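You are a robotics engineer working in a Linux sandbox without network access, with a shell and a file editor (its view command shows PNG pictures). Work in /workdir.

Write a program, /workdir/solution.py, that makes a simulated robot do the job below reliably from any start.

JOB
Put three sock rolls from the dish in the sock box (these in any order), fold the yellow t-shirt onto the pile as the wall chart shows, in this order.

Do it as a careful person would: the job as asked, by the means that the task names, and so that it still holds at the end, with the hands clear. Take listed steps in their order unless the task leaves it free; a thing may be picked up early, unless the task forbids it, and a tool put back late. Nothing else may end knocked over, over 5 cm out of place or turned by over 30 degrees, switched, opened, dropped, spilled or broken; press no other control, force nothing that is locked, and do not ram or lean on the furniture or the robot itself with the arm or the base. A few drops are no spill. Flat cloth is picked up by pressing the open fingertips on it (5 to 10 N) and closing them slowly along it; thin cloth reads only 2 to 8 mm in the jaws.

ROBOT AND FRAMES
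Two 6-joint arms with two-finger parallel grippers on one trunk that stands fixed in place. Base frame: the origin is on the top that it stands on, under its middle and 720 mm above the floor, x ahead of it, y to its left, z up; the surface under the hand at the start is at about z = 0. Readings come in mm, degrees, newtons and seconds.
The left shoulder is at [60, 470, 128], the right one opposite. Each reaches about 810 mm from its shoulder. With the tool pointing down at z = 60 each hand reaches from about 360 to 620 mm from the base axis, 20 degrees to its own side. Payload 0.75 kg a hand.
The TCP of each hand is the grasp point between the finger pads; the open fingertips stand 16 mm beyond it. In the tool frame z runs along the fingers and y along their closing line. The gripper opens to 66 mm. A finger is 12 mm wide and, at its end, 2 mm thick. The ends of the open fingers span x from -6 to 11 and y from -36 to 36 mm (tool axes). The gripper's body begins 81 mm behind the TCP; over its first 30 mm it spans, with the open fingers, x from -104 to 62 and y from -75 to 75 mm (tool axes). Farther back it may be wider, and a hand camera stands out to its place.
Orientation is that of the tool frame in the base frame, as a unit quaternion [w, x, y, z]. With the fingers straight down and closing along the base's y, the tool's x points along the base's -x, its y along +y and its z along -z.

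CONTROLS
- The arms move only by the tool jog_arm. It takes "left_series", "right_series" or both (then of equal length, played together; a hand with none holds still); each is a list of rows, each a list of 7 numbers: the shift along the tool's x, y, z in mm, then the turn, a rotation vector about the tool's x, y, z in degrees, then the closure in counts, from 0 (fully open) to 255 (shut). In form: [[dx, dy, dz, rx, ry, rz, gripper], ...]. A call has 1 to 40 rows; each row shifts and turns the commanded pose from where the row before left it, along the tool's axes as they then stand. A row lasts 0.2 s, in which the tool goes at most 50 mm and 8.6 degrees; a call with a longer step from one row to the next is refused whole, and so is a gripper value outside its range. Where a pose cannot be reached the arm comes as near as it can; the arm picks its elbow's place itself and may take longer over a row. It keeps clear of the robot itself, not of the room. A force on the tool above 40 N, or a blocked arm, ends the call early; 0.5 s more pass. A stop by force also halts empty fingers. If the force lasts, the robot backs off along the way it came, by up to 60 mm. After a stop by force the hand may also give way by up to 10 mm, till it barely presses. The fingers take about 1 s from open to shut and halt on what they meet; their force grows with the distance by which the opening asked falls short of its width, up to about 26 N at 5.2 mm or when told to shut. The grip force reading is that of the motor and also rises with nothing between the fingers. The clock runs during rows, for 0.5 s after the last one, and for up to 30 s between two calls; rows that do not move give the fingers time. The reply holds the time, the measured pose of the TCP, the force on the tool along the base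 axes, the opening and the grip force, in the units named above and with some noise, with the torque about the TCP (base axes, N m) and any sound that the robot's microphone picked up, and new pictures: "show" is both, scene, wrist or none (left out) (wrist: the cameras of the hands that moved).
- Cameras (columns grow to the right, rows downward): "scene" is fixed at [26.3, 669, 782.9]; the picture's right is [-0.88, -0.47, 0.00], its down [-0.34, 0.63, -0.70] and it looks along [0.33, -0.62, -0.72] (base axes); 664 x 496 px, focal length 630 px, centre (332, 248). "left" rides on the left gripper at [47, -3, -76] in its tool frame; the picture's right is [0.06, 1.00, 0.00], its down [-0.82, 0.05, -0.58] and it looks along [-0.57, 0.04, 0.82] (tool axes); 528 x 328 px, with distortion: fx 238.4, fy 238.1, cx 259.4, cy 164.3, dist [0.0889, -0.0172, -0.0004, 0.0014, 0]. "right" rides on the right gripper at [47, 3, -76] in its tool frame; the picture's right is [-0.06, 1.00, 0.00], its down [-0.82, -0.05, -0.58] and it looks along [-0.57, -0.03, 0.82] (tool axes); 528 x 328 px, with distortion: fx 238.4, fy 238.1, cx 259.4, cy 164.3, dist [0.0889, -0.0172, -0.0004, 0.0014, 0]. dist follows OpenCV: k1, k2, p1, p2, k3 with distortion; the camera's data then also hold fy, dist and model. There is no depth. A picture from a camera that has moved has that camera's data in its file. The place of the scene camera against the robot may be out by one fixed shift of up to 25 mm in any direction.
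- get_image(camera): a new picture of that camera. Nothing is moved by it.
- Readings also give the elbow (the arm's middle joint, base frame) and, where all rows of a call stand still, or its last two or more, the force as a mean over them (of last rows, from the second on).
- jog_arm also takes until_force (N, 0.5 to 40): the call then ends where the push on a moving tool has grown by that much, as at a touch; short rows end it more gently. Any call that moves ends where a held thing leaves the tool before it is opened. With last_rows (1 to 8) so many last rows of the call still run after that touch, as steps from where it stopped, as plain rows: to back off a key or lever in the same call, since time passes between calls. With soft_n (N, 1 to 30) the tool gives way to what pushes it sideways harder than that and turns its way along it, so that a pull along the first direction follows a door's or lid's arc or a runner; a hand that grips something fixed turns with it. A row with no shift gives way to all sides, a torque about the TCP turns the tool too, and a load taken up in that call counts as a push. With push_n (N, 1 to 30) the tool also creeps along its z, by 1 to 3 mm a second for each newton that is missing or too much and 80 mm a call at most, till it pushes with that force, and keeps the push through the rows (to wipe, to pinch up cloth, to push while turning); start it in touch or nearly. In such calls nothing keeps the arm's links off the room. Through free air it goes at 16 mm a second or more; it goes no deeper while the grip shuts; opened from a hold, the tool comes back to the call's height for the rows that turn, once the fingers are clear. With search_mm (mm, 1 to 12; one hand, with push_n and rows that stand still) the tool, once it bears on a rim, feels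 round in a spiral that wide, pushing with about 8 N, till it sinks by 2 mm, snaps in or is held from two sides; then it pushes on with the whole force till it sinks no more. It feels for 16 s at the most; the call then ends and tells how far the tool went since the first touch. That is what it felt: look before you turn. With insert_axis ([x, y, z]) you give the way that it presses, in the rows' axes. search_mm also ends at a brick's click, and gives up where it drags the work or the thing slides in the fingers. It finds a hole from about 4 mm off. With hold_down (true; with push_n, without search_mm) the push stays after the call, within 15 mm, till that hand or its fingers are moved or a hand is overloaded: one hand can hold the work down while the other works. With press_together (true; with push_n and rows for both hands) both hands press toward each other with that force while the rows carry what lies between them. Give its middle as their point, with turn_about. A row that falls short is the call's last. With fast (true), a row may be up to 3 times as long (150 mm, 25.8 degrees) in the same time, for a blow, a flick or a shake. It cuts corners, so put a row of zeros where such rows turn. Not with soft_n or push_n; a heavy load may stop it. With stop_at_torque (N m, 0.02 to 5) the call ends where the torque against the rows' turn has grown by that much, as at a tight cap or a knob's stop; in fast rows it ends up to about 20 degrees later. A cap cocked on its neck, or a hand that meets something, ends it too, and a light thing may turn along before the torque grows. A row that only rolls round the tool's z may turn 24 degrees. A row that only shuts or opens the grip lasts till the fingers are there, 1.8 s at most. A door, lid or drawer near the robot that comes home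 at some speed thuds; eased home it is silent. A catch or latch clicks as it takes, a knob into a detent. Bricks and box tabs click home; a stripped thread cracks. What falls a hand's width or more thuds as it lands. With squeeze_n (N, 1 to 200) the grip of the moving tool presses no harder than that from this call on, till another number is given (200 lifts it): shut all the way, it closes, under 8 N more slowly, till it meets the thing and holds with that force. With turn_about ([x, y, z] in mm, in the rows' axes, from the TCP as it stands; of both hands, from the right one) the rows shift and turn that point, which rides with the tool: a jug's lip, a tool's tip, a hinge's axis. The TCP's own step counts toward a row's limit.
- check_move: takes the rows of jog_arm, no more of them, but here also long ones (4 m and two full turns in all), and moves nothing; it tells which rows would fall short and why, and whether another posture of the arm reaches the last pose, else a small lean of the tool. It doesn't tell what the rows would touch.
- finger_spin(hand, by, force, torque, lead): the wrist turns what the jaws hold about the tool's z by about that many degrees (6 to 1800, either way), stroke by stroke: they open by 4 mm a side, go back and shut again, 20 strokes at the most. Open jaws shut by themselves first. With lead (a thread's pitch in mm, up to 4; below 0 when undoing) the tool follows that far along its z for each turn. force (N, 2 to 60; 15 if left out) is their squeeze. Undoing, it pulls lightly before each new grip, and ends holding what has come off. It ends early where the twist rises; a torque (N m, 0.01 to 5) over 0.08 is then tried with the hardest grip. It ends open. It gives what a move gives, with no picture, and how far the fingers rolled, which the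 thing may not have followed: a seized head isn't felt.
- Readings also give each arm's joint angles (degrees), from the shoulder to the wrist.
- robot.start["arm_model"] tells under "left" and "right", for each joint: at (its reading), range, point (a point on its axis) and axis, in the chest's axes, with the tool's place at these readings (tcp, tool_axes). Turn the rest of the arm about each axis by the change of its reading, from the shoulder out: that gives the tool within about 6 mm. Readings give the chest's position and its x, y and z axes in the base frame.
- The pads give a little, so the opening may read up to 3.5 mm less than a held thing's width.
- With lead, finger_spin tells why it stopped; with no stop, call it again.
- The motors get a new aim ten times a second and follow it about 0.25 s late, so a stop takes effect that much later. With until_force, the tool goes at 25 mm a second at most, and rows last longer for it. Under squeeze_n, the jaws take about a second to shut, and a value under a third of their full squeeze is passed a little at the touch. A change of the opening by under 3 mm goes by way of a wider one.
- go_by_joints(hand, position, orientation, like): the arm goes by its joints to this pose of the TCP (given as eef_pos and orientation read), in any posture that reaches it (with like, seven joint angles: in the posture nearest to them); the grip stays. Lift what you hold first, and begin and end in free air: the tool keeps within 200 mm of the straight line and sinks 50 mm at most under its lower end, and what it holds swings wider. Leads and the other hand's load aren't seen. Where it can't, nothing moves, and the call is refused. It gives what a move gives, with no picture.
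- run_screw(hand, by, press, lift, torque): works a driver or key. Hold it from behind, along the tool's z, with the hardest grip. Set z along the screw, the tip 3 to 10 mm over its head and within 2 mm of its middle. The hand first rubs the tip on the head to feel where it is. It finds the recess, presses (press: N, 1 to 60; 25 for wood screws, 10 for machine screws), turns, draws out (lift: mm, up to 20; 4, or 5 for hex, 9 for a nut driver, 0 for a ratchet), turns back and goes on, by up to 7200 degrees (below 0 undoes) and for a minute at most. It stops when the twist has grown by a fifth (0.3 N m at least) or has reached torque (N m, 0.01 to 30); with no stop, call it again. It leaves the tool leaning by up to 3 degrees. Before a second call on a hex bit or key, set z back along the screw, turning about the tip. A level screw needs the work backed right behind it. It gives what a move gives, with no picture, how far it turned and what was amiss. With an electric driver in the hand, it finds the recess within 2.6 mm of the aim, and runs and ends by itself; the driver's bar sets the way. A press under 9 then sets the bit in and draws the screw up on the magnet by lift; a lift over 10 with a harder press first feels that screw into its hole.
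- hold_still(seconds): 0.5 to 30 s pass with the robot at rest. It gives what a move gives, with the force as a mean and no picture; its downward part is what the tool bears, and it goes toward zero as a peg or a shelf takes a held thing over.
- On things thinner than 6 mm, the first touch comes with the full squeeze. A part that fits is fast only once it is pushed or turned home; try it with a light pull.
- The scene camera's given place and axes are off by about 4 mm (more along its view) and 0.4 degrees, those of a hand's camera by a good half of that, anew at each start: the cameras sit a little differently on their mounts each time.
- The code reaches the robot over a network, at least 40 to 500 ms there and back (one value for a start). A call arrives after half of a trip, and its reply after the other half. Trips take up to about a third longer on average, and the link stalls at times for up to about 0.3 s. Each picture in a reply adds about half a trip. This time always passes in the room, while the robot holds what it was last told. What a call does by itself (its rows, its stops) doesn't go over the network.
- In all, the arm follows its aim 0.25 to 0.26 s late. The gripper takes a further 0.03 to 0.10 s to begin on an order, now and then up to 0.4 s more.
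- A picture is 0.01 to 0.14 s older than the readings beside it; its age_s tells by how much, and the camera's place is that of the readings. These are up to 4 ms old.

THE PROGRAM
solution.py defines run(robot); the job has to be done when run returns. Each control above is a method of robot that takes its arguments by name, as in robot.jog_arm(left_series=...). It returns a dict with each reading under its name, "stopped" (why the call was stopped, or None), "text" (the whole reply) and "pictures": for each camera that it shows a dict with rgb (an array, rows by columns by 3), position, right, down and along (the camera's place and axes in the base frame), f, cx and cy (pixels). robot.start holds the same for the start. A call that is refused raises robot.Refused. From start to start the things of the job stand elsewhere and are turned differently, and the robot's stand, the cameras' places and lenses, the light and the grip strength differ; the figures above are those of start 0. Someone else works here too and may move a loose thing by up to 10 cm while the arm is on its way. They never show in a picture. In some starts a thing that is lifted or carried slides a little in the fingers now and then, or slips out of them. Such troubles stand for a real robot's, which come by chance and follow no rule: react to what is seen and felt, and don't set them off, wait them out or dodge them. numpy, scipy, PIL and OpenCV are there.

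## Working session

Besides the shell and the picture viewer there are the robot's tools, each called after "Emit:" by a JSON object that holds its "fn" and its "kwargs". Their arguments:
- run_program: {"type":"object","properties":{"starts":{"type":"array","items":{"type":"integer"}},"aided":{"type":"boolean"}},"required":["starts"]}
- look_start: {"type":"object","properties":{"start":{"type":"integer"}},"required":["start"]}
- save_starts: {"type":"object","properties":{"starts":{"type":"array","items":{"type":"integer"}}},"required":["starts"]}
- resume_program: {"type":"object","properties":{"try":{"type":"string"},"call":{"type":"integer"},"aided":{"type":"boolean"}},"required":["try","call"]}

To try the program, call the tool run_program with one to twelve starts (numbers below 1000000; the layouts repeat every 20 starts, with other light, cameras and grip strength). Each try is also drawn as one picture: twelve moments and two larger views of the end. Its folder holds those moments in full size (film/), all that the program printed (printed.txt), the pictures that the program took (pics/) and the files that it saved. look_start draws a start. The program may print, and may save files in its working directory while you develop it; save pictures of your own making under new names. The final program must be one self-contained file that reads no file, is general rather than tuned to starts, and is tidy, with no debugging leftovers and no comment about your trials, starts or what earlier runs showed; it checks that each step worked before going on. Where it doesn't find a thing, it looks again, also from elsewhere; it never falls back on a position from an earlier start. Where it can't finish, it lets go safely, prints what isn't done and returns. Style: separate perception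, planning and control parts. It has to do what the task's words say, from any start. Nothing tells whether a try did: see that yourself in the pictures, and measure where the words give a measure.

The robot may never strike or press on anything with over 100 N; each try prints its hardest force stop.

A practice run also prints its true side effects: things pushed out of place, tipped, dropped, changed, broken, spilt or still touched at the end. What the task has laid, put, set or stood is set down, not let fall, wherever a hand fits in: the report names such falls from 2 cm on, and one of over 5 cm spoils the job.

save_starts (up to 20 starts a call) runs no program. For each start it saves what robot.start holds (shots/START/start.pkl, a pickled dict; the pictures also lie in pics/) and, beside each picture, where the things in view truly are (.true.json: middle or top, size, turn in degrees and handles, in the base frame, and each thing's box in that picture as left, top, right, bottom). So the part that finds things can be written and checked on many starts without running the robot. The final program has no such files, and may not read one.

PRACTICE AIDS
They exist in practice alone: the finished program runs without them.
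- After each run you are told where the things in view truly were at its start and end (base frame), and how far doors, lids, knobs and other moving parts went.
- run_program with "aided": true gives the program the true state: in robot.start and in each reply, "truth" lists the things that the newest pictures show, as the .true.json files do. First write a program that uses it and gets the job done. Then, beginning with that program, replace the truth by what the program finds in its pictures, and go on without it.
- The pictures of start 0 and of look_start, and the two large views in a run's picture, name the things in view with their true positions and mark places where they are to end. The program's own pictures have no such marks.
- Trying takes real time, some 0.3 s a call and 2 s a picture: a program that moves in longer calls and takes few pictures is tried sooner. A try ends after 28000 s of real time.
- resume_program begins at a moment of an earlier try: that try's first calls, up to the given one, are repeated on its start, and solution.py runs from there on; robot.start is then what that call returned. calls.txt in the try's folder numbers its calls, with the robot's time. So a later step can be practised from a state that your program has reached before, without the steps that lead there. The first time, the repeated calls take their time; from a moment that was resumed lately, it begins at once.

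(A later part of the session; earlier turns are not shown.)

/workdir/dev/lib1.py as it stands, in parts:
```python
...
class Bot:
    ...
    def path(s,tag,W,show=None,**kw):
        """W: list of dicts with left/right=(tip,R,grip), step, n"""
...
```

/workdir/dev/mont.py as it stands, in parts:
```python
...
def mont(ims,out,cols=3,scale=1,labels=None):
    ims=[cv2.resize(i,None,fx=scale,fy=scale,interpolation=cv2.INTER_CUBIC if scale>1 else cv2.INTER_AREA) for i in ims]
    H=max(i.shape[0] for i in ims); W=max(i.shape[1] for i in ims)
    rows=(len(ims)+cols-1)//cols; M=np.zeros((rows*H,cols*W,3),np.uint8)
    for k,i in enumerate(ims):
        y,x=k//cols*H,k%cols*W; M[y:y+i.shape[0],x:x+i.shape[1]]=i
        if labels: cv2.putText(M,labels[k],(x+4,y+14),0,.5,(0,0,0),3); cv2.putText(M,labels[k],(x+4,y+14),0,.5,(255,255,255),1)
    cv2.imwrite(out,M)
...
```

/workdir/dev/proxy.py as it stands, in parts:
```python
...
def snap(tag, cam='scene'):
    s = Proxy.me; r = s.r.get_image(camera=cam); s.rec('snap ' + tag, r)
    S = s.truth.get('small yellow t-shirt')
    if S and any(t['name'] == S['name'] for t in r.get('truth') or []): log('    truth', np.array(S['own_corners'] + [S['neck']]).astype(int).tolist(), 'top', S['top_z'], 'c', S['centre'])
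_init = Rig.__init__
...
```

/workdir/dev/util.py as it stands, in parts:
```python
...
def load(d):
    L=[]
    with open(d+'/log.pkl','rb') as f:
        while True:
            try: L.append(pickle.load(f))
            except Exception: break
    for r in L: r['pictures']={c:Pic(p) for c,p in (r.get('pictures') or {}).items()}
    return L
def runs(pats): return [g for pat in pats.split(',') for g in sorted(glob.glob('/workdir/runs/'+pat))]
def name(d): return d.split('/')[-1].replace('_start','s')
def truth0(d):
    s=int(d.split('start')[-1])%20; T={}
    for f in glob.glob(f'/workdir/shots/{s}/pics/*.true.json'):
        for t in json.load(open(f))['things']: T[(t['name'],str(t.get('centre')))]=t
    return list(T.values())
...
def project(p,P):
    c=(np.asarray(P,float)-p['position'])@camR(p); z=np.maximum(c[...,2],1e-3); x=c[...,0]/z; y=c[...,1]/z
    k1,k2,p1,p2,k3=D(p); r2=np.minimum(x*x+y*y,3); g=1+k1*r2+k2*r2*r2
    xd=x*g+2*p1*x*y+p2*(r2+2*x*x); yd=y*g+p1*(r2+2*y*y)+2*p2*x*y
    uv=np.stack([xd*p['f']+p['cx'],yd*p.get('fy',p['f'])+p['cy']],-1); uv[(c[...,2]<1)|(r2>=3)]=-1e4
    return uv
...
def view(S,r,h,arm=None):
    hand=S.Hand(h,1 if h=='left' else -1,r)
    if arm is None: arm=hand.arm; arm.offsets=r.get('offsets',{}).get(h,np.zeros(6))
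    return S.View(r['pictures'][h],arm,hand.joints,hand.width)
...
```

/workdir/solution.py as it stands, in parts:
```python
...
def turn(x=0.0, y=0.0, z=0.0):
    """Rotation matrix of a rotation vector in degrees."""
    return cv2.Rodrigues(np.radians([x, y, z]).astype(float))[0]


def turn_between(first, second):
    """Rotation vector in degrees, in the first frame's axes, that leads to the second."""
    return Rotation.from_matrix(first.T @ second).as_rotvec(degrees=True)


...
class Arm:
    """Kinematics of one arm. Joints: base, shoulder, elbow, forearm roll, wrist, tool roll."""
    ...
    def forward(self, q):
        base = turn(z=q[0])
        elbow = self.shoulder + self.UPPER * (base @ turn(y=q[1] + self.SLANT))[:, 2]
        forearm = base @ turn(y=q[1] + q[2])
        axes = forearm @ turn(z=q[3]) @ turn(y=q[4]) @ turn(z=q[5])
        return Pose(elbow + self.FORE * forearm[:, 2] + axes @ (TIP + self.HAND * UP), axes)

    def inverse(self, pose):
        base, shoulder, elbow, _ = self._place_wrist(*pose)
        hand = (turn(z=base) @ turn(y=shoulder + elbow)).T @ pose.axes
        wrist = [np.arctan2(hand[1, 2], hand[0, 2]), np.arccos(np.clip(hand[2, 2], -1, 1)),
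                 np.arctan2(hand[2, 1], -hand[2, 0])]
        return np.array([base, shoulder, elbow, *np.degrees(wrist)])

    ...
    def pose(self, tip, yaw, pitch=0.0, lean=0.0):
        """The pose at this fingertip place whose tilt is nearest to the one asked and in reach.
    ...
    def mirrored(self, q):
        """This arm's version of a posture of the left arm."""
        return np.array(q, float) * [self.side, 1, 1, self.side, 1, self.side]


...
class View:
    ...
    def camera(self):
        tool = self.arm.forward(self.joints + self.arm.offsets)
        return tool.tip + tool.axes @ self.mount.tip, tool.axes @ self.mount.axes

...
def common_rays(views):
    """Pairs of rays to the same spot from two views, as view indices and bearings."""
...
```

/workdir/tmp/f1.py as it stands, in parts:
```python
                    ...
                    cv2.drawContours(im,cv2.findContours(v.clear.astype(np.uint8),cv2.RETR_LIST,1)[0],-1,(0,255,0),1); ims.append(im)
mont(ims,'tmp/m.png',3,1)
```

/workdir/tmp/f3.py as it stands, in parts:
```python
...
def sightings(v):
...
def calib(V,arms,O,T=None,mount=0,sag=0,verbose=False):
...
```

```bash
cd /workdir; cat > tmp/f4.py <<'E'
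import sys,time,os; sys.path.insert(0,'dev'); sys.path.insert(0,'tmp')
from util import *; from f3 import *
import solution as S
def data():
    if os.path.exists('tmp/cal.pkl'): return pickle.load(open('tmp/cal.pkl','rb'))
    D=[]
    for d in runs('007*'):
        L=load(d); arms={'left':S.Arm(1),'right':S.Arm(-1)}
        V=[view(S,r,h,arms[h]) for r in L for h in arms if h in r['pictures']]
        V=V[:20] if V[-1].joints[1]<-20 else V[:20]+V[22:]
        T=np.array([t['centre'] for t in truth0(d) if t['name']=='sock roll']); O=[sightings(v) for v in V]
        x,m=calib(V,list(arms.values()),O,T,1,0); D.append((name(d),V,list(arms.values()),T,O,x,S.common_rays(V)))
    pickle.dump(D,open('tmp/cal.pkl','wb')); return D
def cams(V,y):
    C=[]
    for v in V:
        k=0 if v.arm.side>0 else 1; t=v.arm.forward(v.joints+y[6*k:6*k+6]); m=y[12+6*k:18+6*k]
        C.append((t.tip+t.axes@(v.mount.tip+m[3:]),t.axes@v.mount.axes@S.turn(*m[:3])))
    return map(np.array,zip(*C))
def sift(V,P,mount=1,use=None,O=None,T=None):
    f,s,A,B=P
    if use is not None: k=np.isin(f,use)&np.isin(s,use); f,s,A,B=f[k],s[k],A[k],B[k]
    pr=np.r_[np.tile([.8,.4,.4,2,1.5,2.5],2),np.tile([.15,.15,.15,1.3,1.3,1.3],2)*(mount+1e-4)]
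    def miss(y):
        o,ax=cams(V,y); a=np.einsum("nij,nj->ni",ax[f],A); b=np.einsum("nij,nj->ni",ax[s],B); base=o[s]-o[f]
        pa,pb=np.cross(base,a),np.cross(base,b); return np.degrees((pa*b).sum(1)/np.sqrt((pa**2+pb**2).sum(1)))
    x=np.zeros(24); extra=lambda y:[]
    for it,sl in enumerate((4,2,1,.5,.3,.2,.2,.2)):
        w=1/np.sqrt(sl**2+miss(x)**2)/np.sqrt(1+(miss(x)/sl/2)**2)
        if T is not None and it>=5:
            o,ax=cams(V,x); U=[]
            for i in range(len(V)):
                for kind,c,b,_ in O[i]:
                    e=np.linalg.norm(np.cross(T-o[i],ax[i]@b),axis=1)
                    if kind=='sock' and e.min()<(12 if it==5 else 3): U.append((i,b,T[e.argmin()]))
            I,Bs,Ts=map(np.array,zip(*U))
            def extra(y): o,ax=cams(V,y); return np.cross(Ts-o[I],np.einsum('nij,nj->ni',ax[I],Bs)).ravel()/.5
        r=least_squares(lambda y:np.r_[w*miss(y),y/pr,extra(y)],x,x_scale=pr,max_nfev=4); x=r.x
    return x,(np.abs(miss(x))<.3).sum(),len(f)
def tiperr(arms,x,xt):
    E=[]
    for k,a in enumerate(arms):
        for p in ([150,100*a.side,0],[480,150*a.side,0],[380,420*a.side,0]):
            P=a.pose(np.array(p,float),0); t=a.forward(a.inverse(P)-x[6*k:6*k+6]+xt[6*k:6*k+6]); E.append(np.r_[t.tip-p,S.turn_between(P.axes,t.axes)])
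    return np.array(E)
if __name__=='__main__':
    R={}
    for nm,V,arms,T,O,xb,P in data():
        xt,_,_=sift(V,P,1,None,O,T); print(nm,'T',xt); 
        for key,kw in (('m1',{}),('m0',{'mount':0})):
            x,n,N=sift(V,P,**kw); E=tiperr(arms,x,xt); R.setdefault(key,[]).append(E)
            if key=='m1': print('      ',key,x[:12],n,N,E[:,:3].ravel().round().astype(int))
    for k,E in R.items(): print(k,np.sqrt((np.array(E)**2).mean((0,1))))
E
python3 tmp/f4.py
```

```text
007s20 T [-0.4 -0.2  0.2  1.1  0.4 -2.5 -1.3  0.5 -0.5  3.1  1.6 -2.4  0.   0.   0.  -2.2  0.8  0.3  0.   0.1  0.  -1.4  1.4 -0.3]
       m1 [-0.6 -0.2 -0.2  1.1  0.5 -2.3 -1.3  0.  -0.3  3.   1.6 -2.5] 867 2575 [ 0  3 -2 -1  2 -2 -2  1 -2  0  0 -2  0  0 -3  0  0 -2]
007s21 T [-0.2 -0.4  0.5 -0.1 -1.7  0.9 -0.4  0.4 -0.   1.  -1.   2.1 -0.4 -0.3 -0.3  0.3  3.9  0.7  0.1 -0.1 -0.   0.4  0.9 -1.5]
       m1 [-0.1 -0.   0.2  0.1 -2.2  1.2 -0.7  0.2  0.1  0.9 -1.1  1.9] 1140 2635 [-2  2  1 -3  0  2 -3 -1  1 -2  0 -1 -2  2 -2 -1  2 -1]
007s22 T [ 1.4 -0.2 -0.  -4.2  0.1  0.5  0.2  0.7 -0.5 -0.1 -0.4  0.9 -0.2 -0.3 -0.3 -0.5  2.9  5.   0.1 -0.  -0.   1.9  0.3 -1.5]
       m1 [ 1.3 -0.2 -0.5 -4.1 -0.2  0.7 -0.2  0.1 -0.4 -0.3 -0.2  0.6] 1070 2720 [ 0  4 -2 -2  3 -2 -4  1 -2 -3  0 -4 -3  3 -6 -1  3 -4]
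007s23 T [ 0.2 -0.2  0.1 -0.2 -0.  -0.   0.  -0.1  0.  -0.  -0.2  0.3 -0.1 -0.2 -0.2  2.   1.3 -1.9 -0.1 -0.   0.  -0.2 -1.7 -3. ]
       m1 [ 0.1 -0.1 -0.2 -0.1 -0.1  0.  -0.  -0.1 -0.1 -0.  -0.2  0.3] 1084 2476 [ 0  2  0 -1  1  0 -2  0  0 -1 -1 -1 -1  0 -1 -1  0 -1]
007s24 T [-0.9 -0.2  0.   2.6 -0.3  2.3 -0.1 -0.1  0.3  0.2 -0.4  1.4 -0.2 -0.  -0.  -5.5  1.   4.3 -0.1 -0.1 -0.1 -2.9 -0.3  0.9]
       m1 [-0.8 -0.2 -0.   2.7 -0.4  2.5 -0.2 -0.3  0.3  0.1 -0.4  1.4] 837 2369 [-2  0  0 -2 -1  0 -1 -1  0 -1  0 -1 -1  1 -1  0  1 -1]
007s25 T [ 0.9 -0.  -0.2 -1.4  2.2 -1.2  0.9  0.1 -0.6 -1.2 -0.9  1.6  0.2  0.   0.  -1.7 -0.1  2.3 -0.  -0.1 -0.1 -0.8  1.7  1.1]
       m1 [ 1.1 -0.3 -0.4 -1.3  2.4 -1.1  1.1 -0.1 -0.7 -1.2 -1.1  1.5] 1059 2452 [-2  0 -3 -2 -1 -3 -1 -1 -2  1 -1 -2  0 -2 -2 -1 -1 -1]
007s26 T [-1.   0.1 -0.1  2.7  0.1  0.7  0.2  0.2 -0.   0.2 -1.   1.2 -0.  -0.1 -0.1 -0.   0.4 -1.5  0.2  0.  -0.   1.2  1.5 -0.4]
       m1 [-1.   0.  -0.   2.8 -0.2  0.9  0.   0.1  0.1  0.1 -1.   1.1] 895 2240 [-1  1  0 -1  0  0 -1  0  0 -1  0 -1 -1  1 -1  0  1  0]
007s27 T [ 1.3 -0.3  0.4 -2.4  1.1 -1.5  0.4 -0.1  0.2 -1.4  0.5  0.   0.1  0.2  0.1  0.6  0.5 -0.7 -0.2  0.   0.   0.9 -0.1 -2.1]
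       m1 [ 1.1  0.1  0.1 -2.6  1.5 -1.7  0.6  0.4  0.1 -1.1  0.6  0.3] 1116 2864 [ 2  0  2  2  1  3  1  1  1  2  0  3  2 -2  4  1 -2  2]
007s28 T [ 0.2 -0.2 -0.2  0.5  2.1  1.2 -0.1 -0.4 -0.1  2.9 -1.9  1.2 -0.4  0.1  0.2 -2.3 -4.2 -0.2 -0.3 -0.  -0.   1.5 -0.1 -1.6]
       m1 [ 0.8 -0.  -0.1  0.4  2.3  1.2 -0.2  0.1 -0.1  3.  -2.   1.2] 983 2354 [-3 -3  1 -2 -5  2  1 -3  1  0  0  3  0  0  4  0  0  2]
007s29 T [ 0.9 -0.2  0.1 -1.8  1.7  0.8  0.6  0.2  0.1 -2.3  0.9  0.  -0.1  0.1  0.1 -0.2 -0.1  0.9 -0.3  0.   0.   2.2  0.2  1.4]
       m1 [ 0.6  0.1 -0.2 -1.9  1.9  0.6  0.8  0.1  0.3 -2.3  1.   0.3] 1318 3212 [ 2  1  1  2  3  1  0  2  1  2  1  1  2 -1  1  2 -1  1]
007s30 T [ 0.9 -0.3 -0.  -1.8  1.2  0.4 -0.8 -0.1 -0.5  3.   1.2 -0.4  0.3  0.2  0.1  0.3 -1.1  1.8 -0.1  0.   0.  -1.5 -0.  -0.2]
       m1 [ 0.9 -0.3 -0.3 -1.8  1.6  0.4 -0.7 -0.3 -0.5  3.   1.3 -0.3] 758 1922 [ 0  1 -1  0  1 -2 -1  1 -1  1  0 -1  1 -1 -2  0 -1 -1]
007s31 T [-0.9  0.   0.1  1.8  0.1 -6.3  0.8  0.3 -0.2 -1.2  0.  -3.6 -0.2  0.1 -0.  -0.3  1.5  1.5  0.1  0.2  0.1 -0.   0.5  1.4]
       m1 [-0.6  0.1  0.1  1.9  0.1 -6.1  0.7  0.3 -0.1 -1.2 -0.1 -3.7] 694 2101 [-2 -1  0 -2 -2  0  0 -2  0 -1  0  0 -1  1  0  0  1  0]
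m1 [1.6 1.6 1.9 0.2 0.3 0.2]
m0 [1.6 1.7 2.2 0.2 0.3 0.3]
```

```bash
cd /workdir; cat > tmp/f5.py <<'E'
import sys,time,os; sys.path.insert(0,'dev'); sys.path.insert(0,'tmp')
from util import *
import solution as S
from scipy.optimize import differential_evolution as de
L=load('runs/007_start20'); 
def opt(h,x0,x1,y0,y1,z,q5,ymin=130,wres=0):
    r=[r for r in L if h in r['pictures']][3]; v=view(S,r,h); A=v.arm
    dist=cv2.distanceTransform(np.pad(v.clear,200).astype(np.uint8),2,3)-cv2.distanceTransform((~np.pad(v.clear,200)).astype(np.uint8),2,3)
    G=np.array([[x,y,z] for x in np.linspace(x0,x1,12) for y in np.linspace(y0,y1,12)])
    def f(q,show=False):
        v.joints=A.mirrored(q); uv=v.project(G)+200; d=dist[np.clip(uv[:,1],0,727).astype(int),np.clip(uv[:,0],0,927).astype(int)]
        o,_=v.camera(); t=A.forward(v.joints).tip; el=np.degrees(np.arcsin((o[2]-z)/np.linalg.norm(G-o,axis=1)))
        e=305.94*np.sin(np.radians(q[1]+11.31)); wr=e+300*np.sin(np.radians(q[1]+q[2])); out=e*np.sin(np.radians(q[0]))
        px=np.sqrt((x1-x0)*(y1-y0)/cv2.contourArea(cv2.convexHull(uv.astype(np.float32))))
        pen=max(0,120-wr)+max(0,out-50)+max(0,ymin-t[1]*A.side)+max(0,t[0]-480)+max(0,t[2]-620)+max(0,180-t[0])+max(0,t[1]*A.side-490)+max(0,220-t[2])
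        if show: print(h,q.round(),'tip',t.round(),'cam',o.round(),'cover %.2f'%(d>0).mean(),'margin %.0f'%d.min(),'el',el.min().round(),el.mean().round(),'mm/px %.1f'%px,'wr',wr.round())
        return np.clip(12-d,0,30).mean()*30-el.mean()*.5+pen+wres*px
    f(de(f,[(-90,40),(-40,50),(20,110),(-70,70),(30,120),q5],maxiter=45,popsize=10,seed=1,polish=False).x,True)
for q5 in ((-165,-100),(-100,-30),(-30,30),(30,100),(100,165)):
    opt('left',80,640,-300,200,0,q5); opt('right',80,640,-300,200,0,q5)
for q5 in ((-165,-100),(-60,60),(100,165)):
    opt('left',170,560,150,480,20,q5,wres=5);opt('right',140,580,-610,-290,30,q5,wres=5)
E
python3 tmp/f5.py
```

```text
left [ -13.  -20.   56.  -65.   92. -135.] tip [207. 235. 620.] cam [192. 308. 686.] cover 1.00 margin 2 el 42.0 59.0 mm/px 3.2 wr 126.0
right [ -21.  -10.   33.  -58.  103. -142.] tip [ 193. -227.  621.] cam [ 179. -292.  700.] cover 0.97 margin -7 el 46.0 64.0 mm/px 3.0 wr 129.0
left [-14. -25.  77. -47. 120. -38.] tip [180. 299. 440.] cam [154. 355. 519.] cover 0.99 margin -7 el 32.0 48.0 mm/px 3.0 wr 169.0
right [-11. -29.  88. -43. 118. -31.] tip [ 179. -316.  401.] cam [ 152. -370.  485.] cover 0.95 margin -32 el 33.0 51.0 mm/px 2.6 wr 165.0
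left [ 15. -16. 110. -49. 120.   5.] tip [248. 374. 297.] cam [240. 450. 362.] cover 1.00 margin 8 el 23.0 35.0 mm/px 3.0 wr 277.0
right [ 10. -32. 109. -47. 120.  -9.] tip [ 189. -355.  333.] cam [ 169. -420.  410.] cover 0.97 margin -24 el 28.0 44.0 mm/px 2.6 wr 187.0
left [-25. -19.  54.  17. 117. 100.] tip [293. 426. 490.] cam [260. 463. 577.] cover 0.98 margin -30 el 34.0 47.0 mm/px 3.4 wr 137.0
right [-22. -23.  59.  21. 119.  99.] tip [ 270. -462.  480.] cam [ 236. -490.  573.] cover 0.94 margin -51 el 36.0 51.0 mm/px 3.1 wr 119.0
left [-26.  -7.  28.   2. 104. 143.] tip [338. 341. 592.] cam [300. 390. 671.] cover 1.00 margin 10 el 41.0 55.0 mm/px 3.4 wr 128.0
right [ 35. -13.  39. -49. 109. 164.] tip [ 323. -468.  584.] cam [ 283. -519.  663.] cover 1.00 margin 11 el 40.0 53.0 mm/px 3.5 wr 121.0
left [  -4.   -2.   31.  -64.  119. -133.] tip [260. 285. 564.] cam [250. 329. 653.] cover 1.00 margin 11 el 60.0 74.0 mm/px 2.5 wr 191.0
right [ -87.   -5.   26.   35.  120. -163.] tip [ 181. -230.  560.] cam [ 139. -238.  654.] cover 1.00 margin 6 el 47.0 63.0 mm/px 2.8 wr 138.0
left [ 32. -28. 108. -24. 119.  26.] tip [212. 475. 286.] cam [176. 518. 369.] cover 0.96 margin -14 el 33.0 51.0 mm/px 1.9 wr 205.0
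right [-65.  -3.  99.  12. 120. -60.] tip [ 183. -290.  227.] cam [ 145. -231.  304.] cover 0.97 margin -31 el 25.0 42.0 mm/px 1.8 wr 343.0
left [-48.   5.  21.  39. 110. 163.] tip [375. 313. 560.] cam [332. 313. 650.] cover 1.00 margin 12 el 66.0 77.0 mm/px 2.5 wr 215.0
right [-38. -15.  42.  39. 108. 157.] tip [ 322. -431.  568.] cam [ 277. -426.  661.] cover 1.00 margin 11 el 61.0 75.0 mm/px 2.5 wr 121.0
```

```bash
cd /workdir; cat > tmp/f6.py <<'E'
import sys,time,os; sys.path.insert(0,'dev'); sys.path.insert(0,'tmp')
from util import *; from f4 import *; from mont import mont
ims=[]
for nm,V,arms,T,O,x,P in data():
    arms[0].offsets,arms[1].offsets=x[:6],x[6:12]
    out=[]
    for k in (0,1):
        v=V[16+k]; im=cv2.GaussianBlur(v.rgb.astype(np.float32),(0,0),.8)+6; l=np.log(im); ab=np.dstack([l[...,0]-l[...,1],l[...,1]-l[...,2],im[...,1]/100])
        def at(P): uv=v.project(np.array(P,float)).round().astype(int); ok=(uv>=0).all(1)&(uv<[528,328]).all(1); uv=uv[ok]; uv=uv[v.clear[uv[:,1],uv[:,0]]]; return ab[uv[:,1],uv[:,0]]
        W=at([[a,b*v.arm.side,0] for a in list(range(110,180,10))+list(range(560,680,10)) for b in range(-100,280,10)]); w=np.median(W,0)
        tr={t['name']:t.get('centre') for t in truth0('start'+nm[4:]) if t.get('centre')}
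        g=lambda n,r,z:at([[tr[n][0]+a,tr[n][1]+b,z] for a in np.linspace(-r,r,15) for b in np.linspace(-r,r,15)])-w*[1,1,0]
        f=lambda A:'/'.join(str((100*np.percentile(A,p,0)).round().astype(int).tolist()) for p in (2,98)).replace(' ','') if len(A) else '-'
        out+=['W',(100*w).round().astype(int),f(W-w*[1,1,0])]+(['S',f(g('sock roll',12,30)),'B',f(g('sock box',45,20))] if k==0 else ['P',f(g('folded pink t-shirt',70,42)),'Y',f(g('small yellow t-shirt',40,50))])
    print(nm,*out)
    if nm in('007s20','007s22','007s25'):
        t=[t for t in truth0('start'+nm[4:]) if 'yellow' in t['name']][0]
        for v in (V[20],V[21],V[16]):
            X,Y=np.meshgrid(np.arange(440,140,-.75),np.arange(90,-210,-.75),indexing='ij'); uv=v.project(np.dstack([X,Y,X*0+3])).astype(np.float32)
            im=cv2.remap(v.rgb[...,::-1],uv[...,0],uv[...,1],cv2.INTER_CUBIC)
            for i,p in enumerate(t['own_corners']+[t['neck']]): cv2.circle(im,(int((90-p[1])/.75),int((440-p[0])/.75)),4,[(255,0,0),(255,0,0),(0,0,255),(0,0,255),(0,255,0)][i],-1)
            ims.append(im)
mont(ims,'tmp/m.png',3,1)
E
python3 tmp/f6.py
```

```text
007s20 W [ 25  39 133] [-5,-8,119]/[2,4,147] S [34,-33,49]/[83,-24,81] B [-88,-81,61]/[-47,-66,116] W [ 26  39 134] [-2,-3,116]/[2,3,144] P [18,-48,67]/[24,-41,96] Y -
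007s21 W [ 29  39 130] [-3,-6,111]/[2,3,143] S [11,-31,46]/[81,-27,94] B [-89,-81,57]/[-49,-68,96] W [ 32  40 129] [-2,-2,120]/[2,3,139] P [15,-45,78]/[22,-35,101] Y -
007s22 W [ 27  44 122] [-5,-8,100]/[3,4,143] S [47,-34,45]/[83,-24,68] B [-88,-82,56]/[-58,-73,90] W [ 25  40 130] [-1,-2,120]/[2,3,140] P [20,-46,85]/[22,-44,100] Y -
007s23 W [ 28  47 138] [-6,-11,111]/[3,5,174] S [49,-31,45]/[84,-24,74] B [-90,-83,53]/[-56,-72,96] W [ 26  43 113] [-2,-3,102]/[2,4,122] P [18,-46,71]/[23,-42,89] Y -
007s24 W [ 26  40 162] [-4,-9,106]/[2,5,176] S [15,-32,65]/[79,-24,113] B [-87,-81,57]/[-7,-23,140] W [ 27  45 147] [-1,-3,133]/[1,4,156] P [18,-45,85]/[22,-42,113] Y -
007s25 W [ 24  39 167] [-4,-7,154]/[2,3,180] S [49,-30,57]/[81,-26,87] B [-84,-80,76]/[-55,-70,127] W [ 23  36 150] [-1,-2,142]/[1,4,160] P [9,-51,63]/[22,-42,116] Y -
007s26 W [ 23  34 165] [-4,-10,140]/[1,4,184] S [31,-31,61]/[79,-27,102] B [-91,-82,71]/[-63,-73,111] W [ 24  36 175] [-1,-3,159]/[1,4,189] P [18,-44,108]/[21,-42,136] Y -
007s27 W [ 28  45 148] [-4,-11,137]/[2,4,159] S [59,-31,49]/[83,-24,65] B [-91,-82,69]/[-61,-73,108] W [ 30  47 137] [-1,-3,122]/[2,3,147] P [20,-46,81]/[23,-43,104] Y -
007s28 W [ 26  45 147] [-29,-37,113]/[2,4,170] S [47,-32,53]/[82,-26,77] B [-86,-82,65]/[-50,-69,121] W [ 26  43 150] [-1,-3,131]/[1,4,159] P [18,-45,91]/[21,-43,118] Y -
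007s29 W [ 27  45 190] [-14,-8,169]/[2,4,228] S [43,-31,64]/[83,-26,121] B [-85,-82,76]/[-46,-67,152] W [ 29  46 163] [-1,-3,140]/[2,3,181] P [16,-47,92]/[21,-44,136] Y -
007s30 W [ 26  39 134] [-4,-7,123]/[2,4,151] S [62,-31,43]/[84,-25,61] B [-89,-82,61]/[-59,-72,94] W [ 25  38 139] [-2,-3,125]/[2,2,149] P [17,-46,88]/[23,-37,114] Y -
007s31 W [ 27  39 118] [-5,-8,104]/[2,4,139] S [42,-32,42]/[83,-24,70] B [-87,-82,50]/[-57,-71,85] W [ 29  42 120] [-2,-3,106]/[2,3,129] P [17,-47,75]/[21,-43,95] Y -
```

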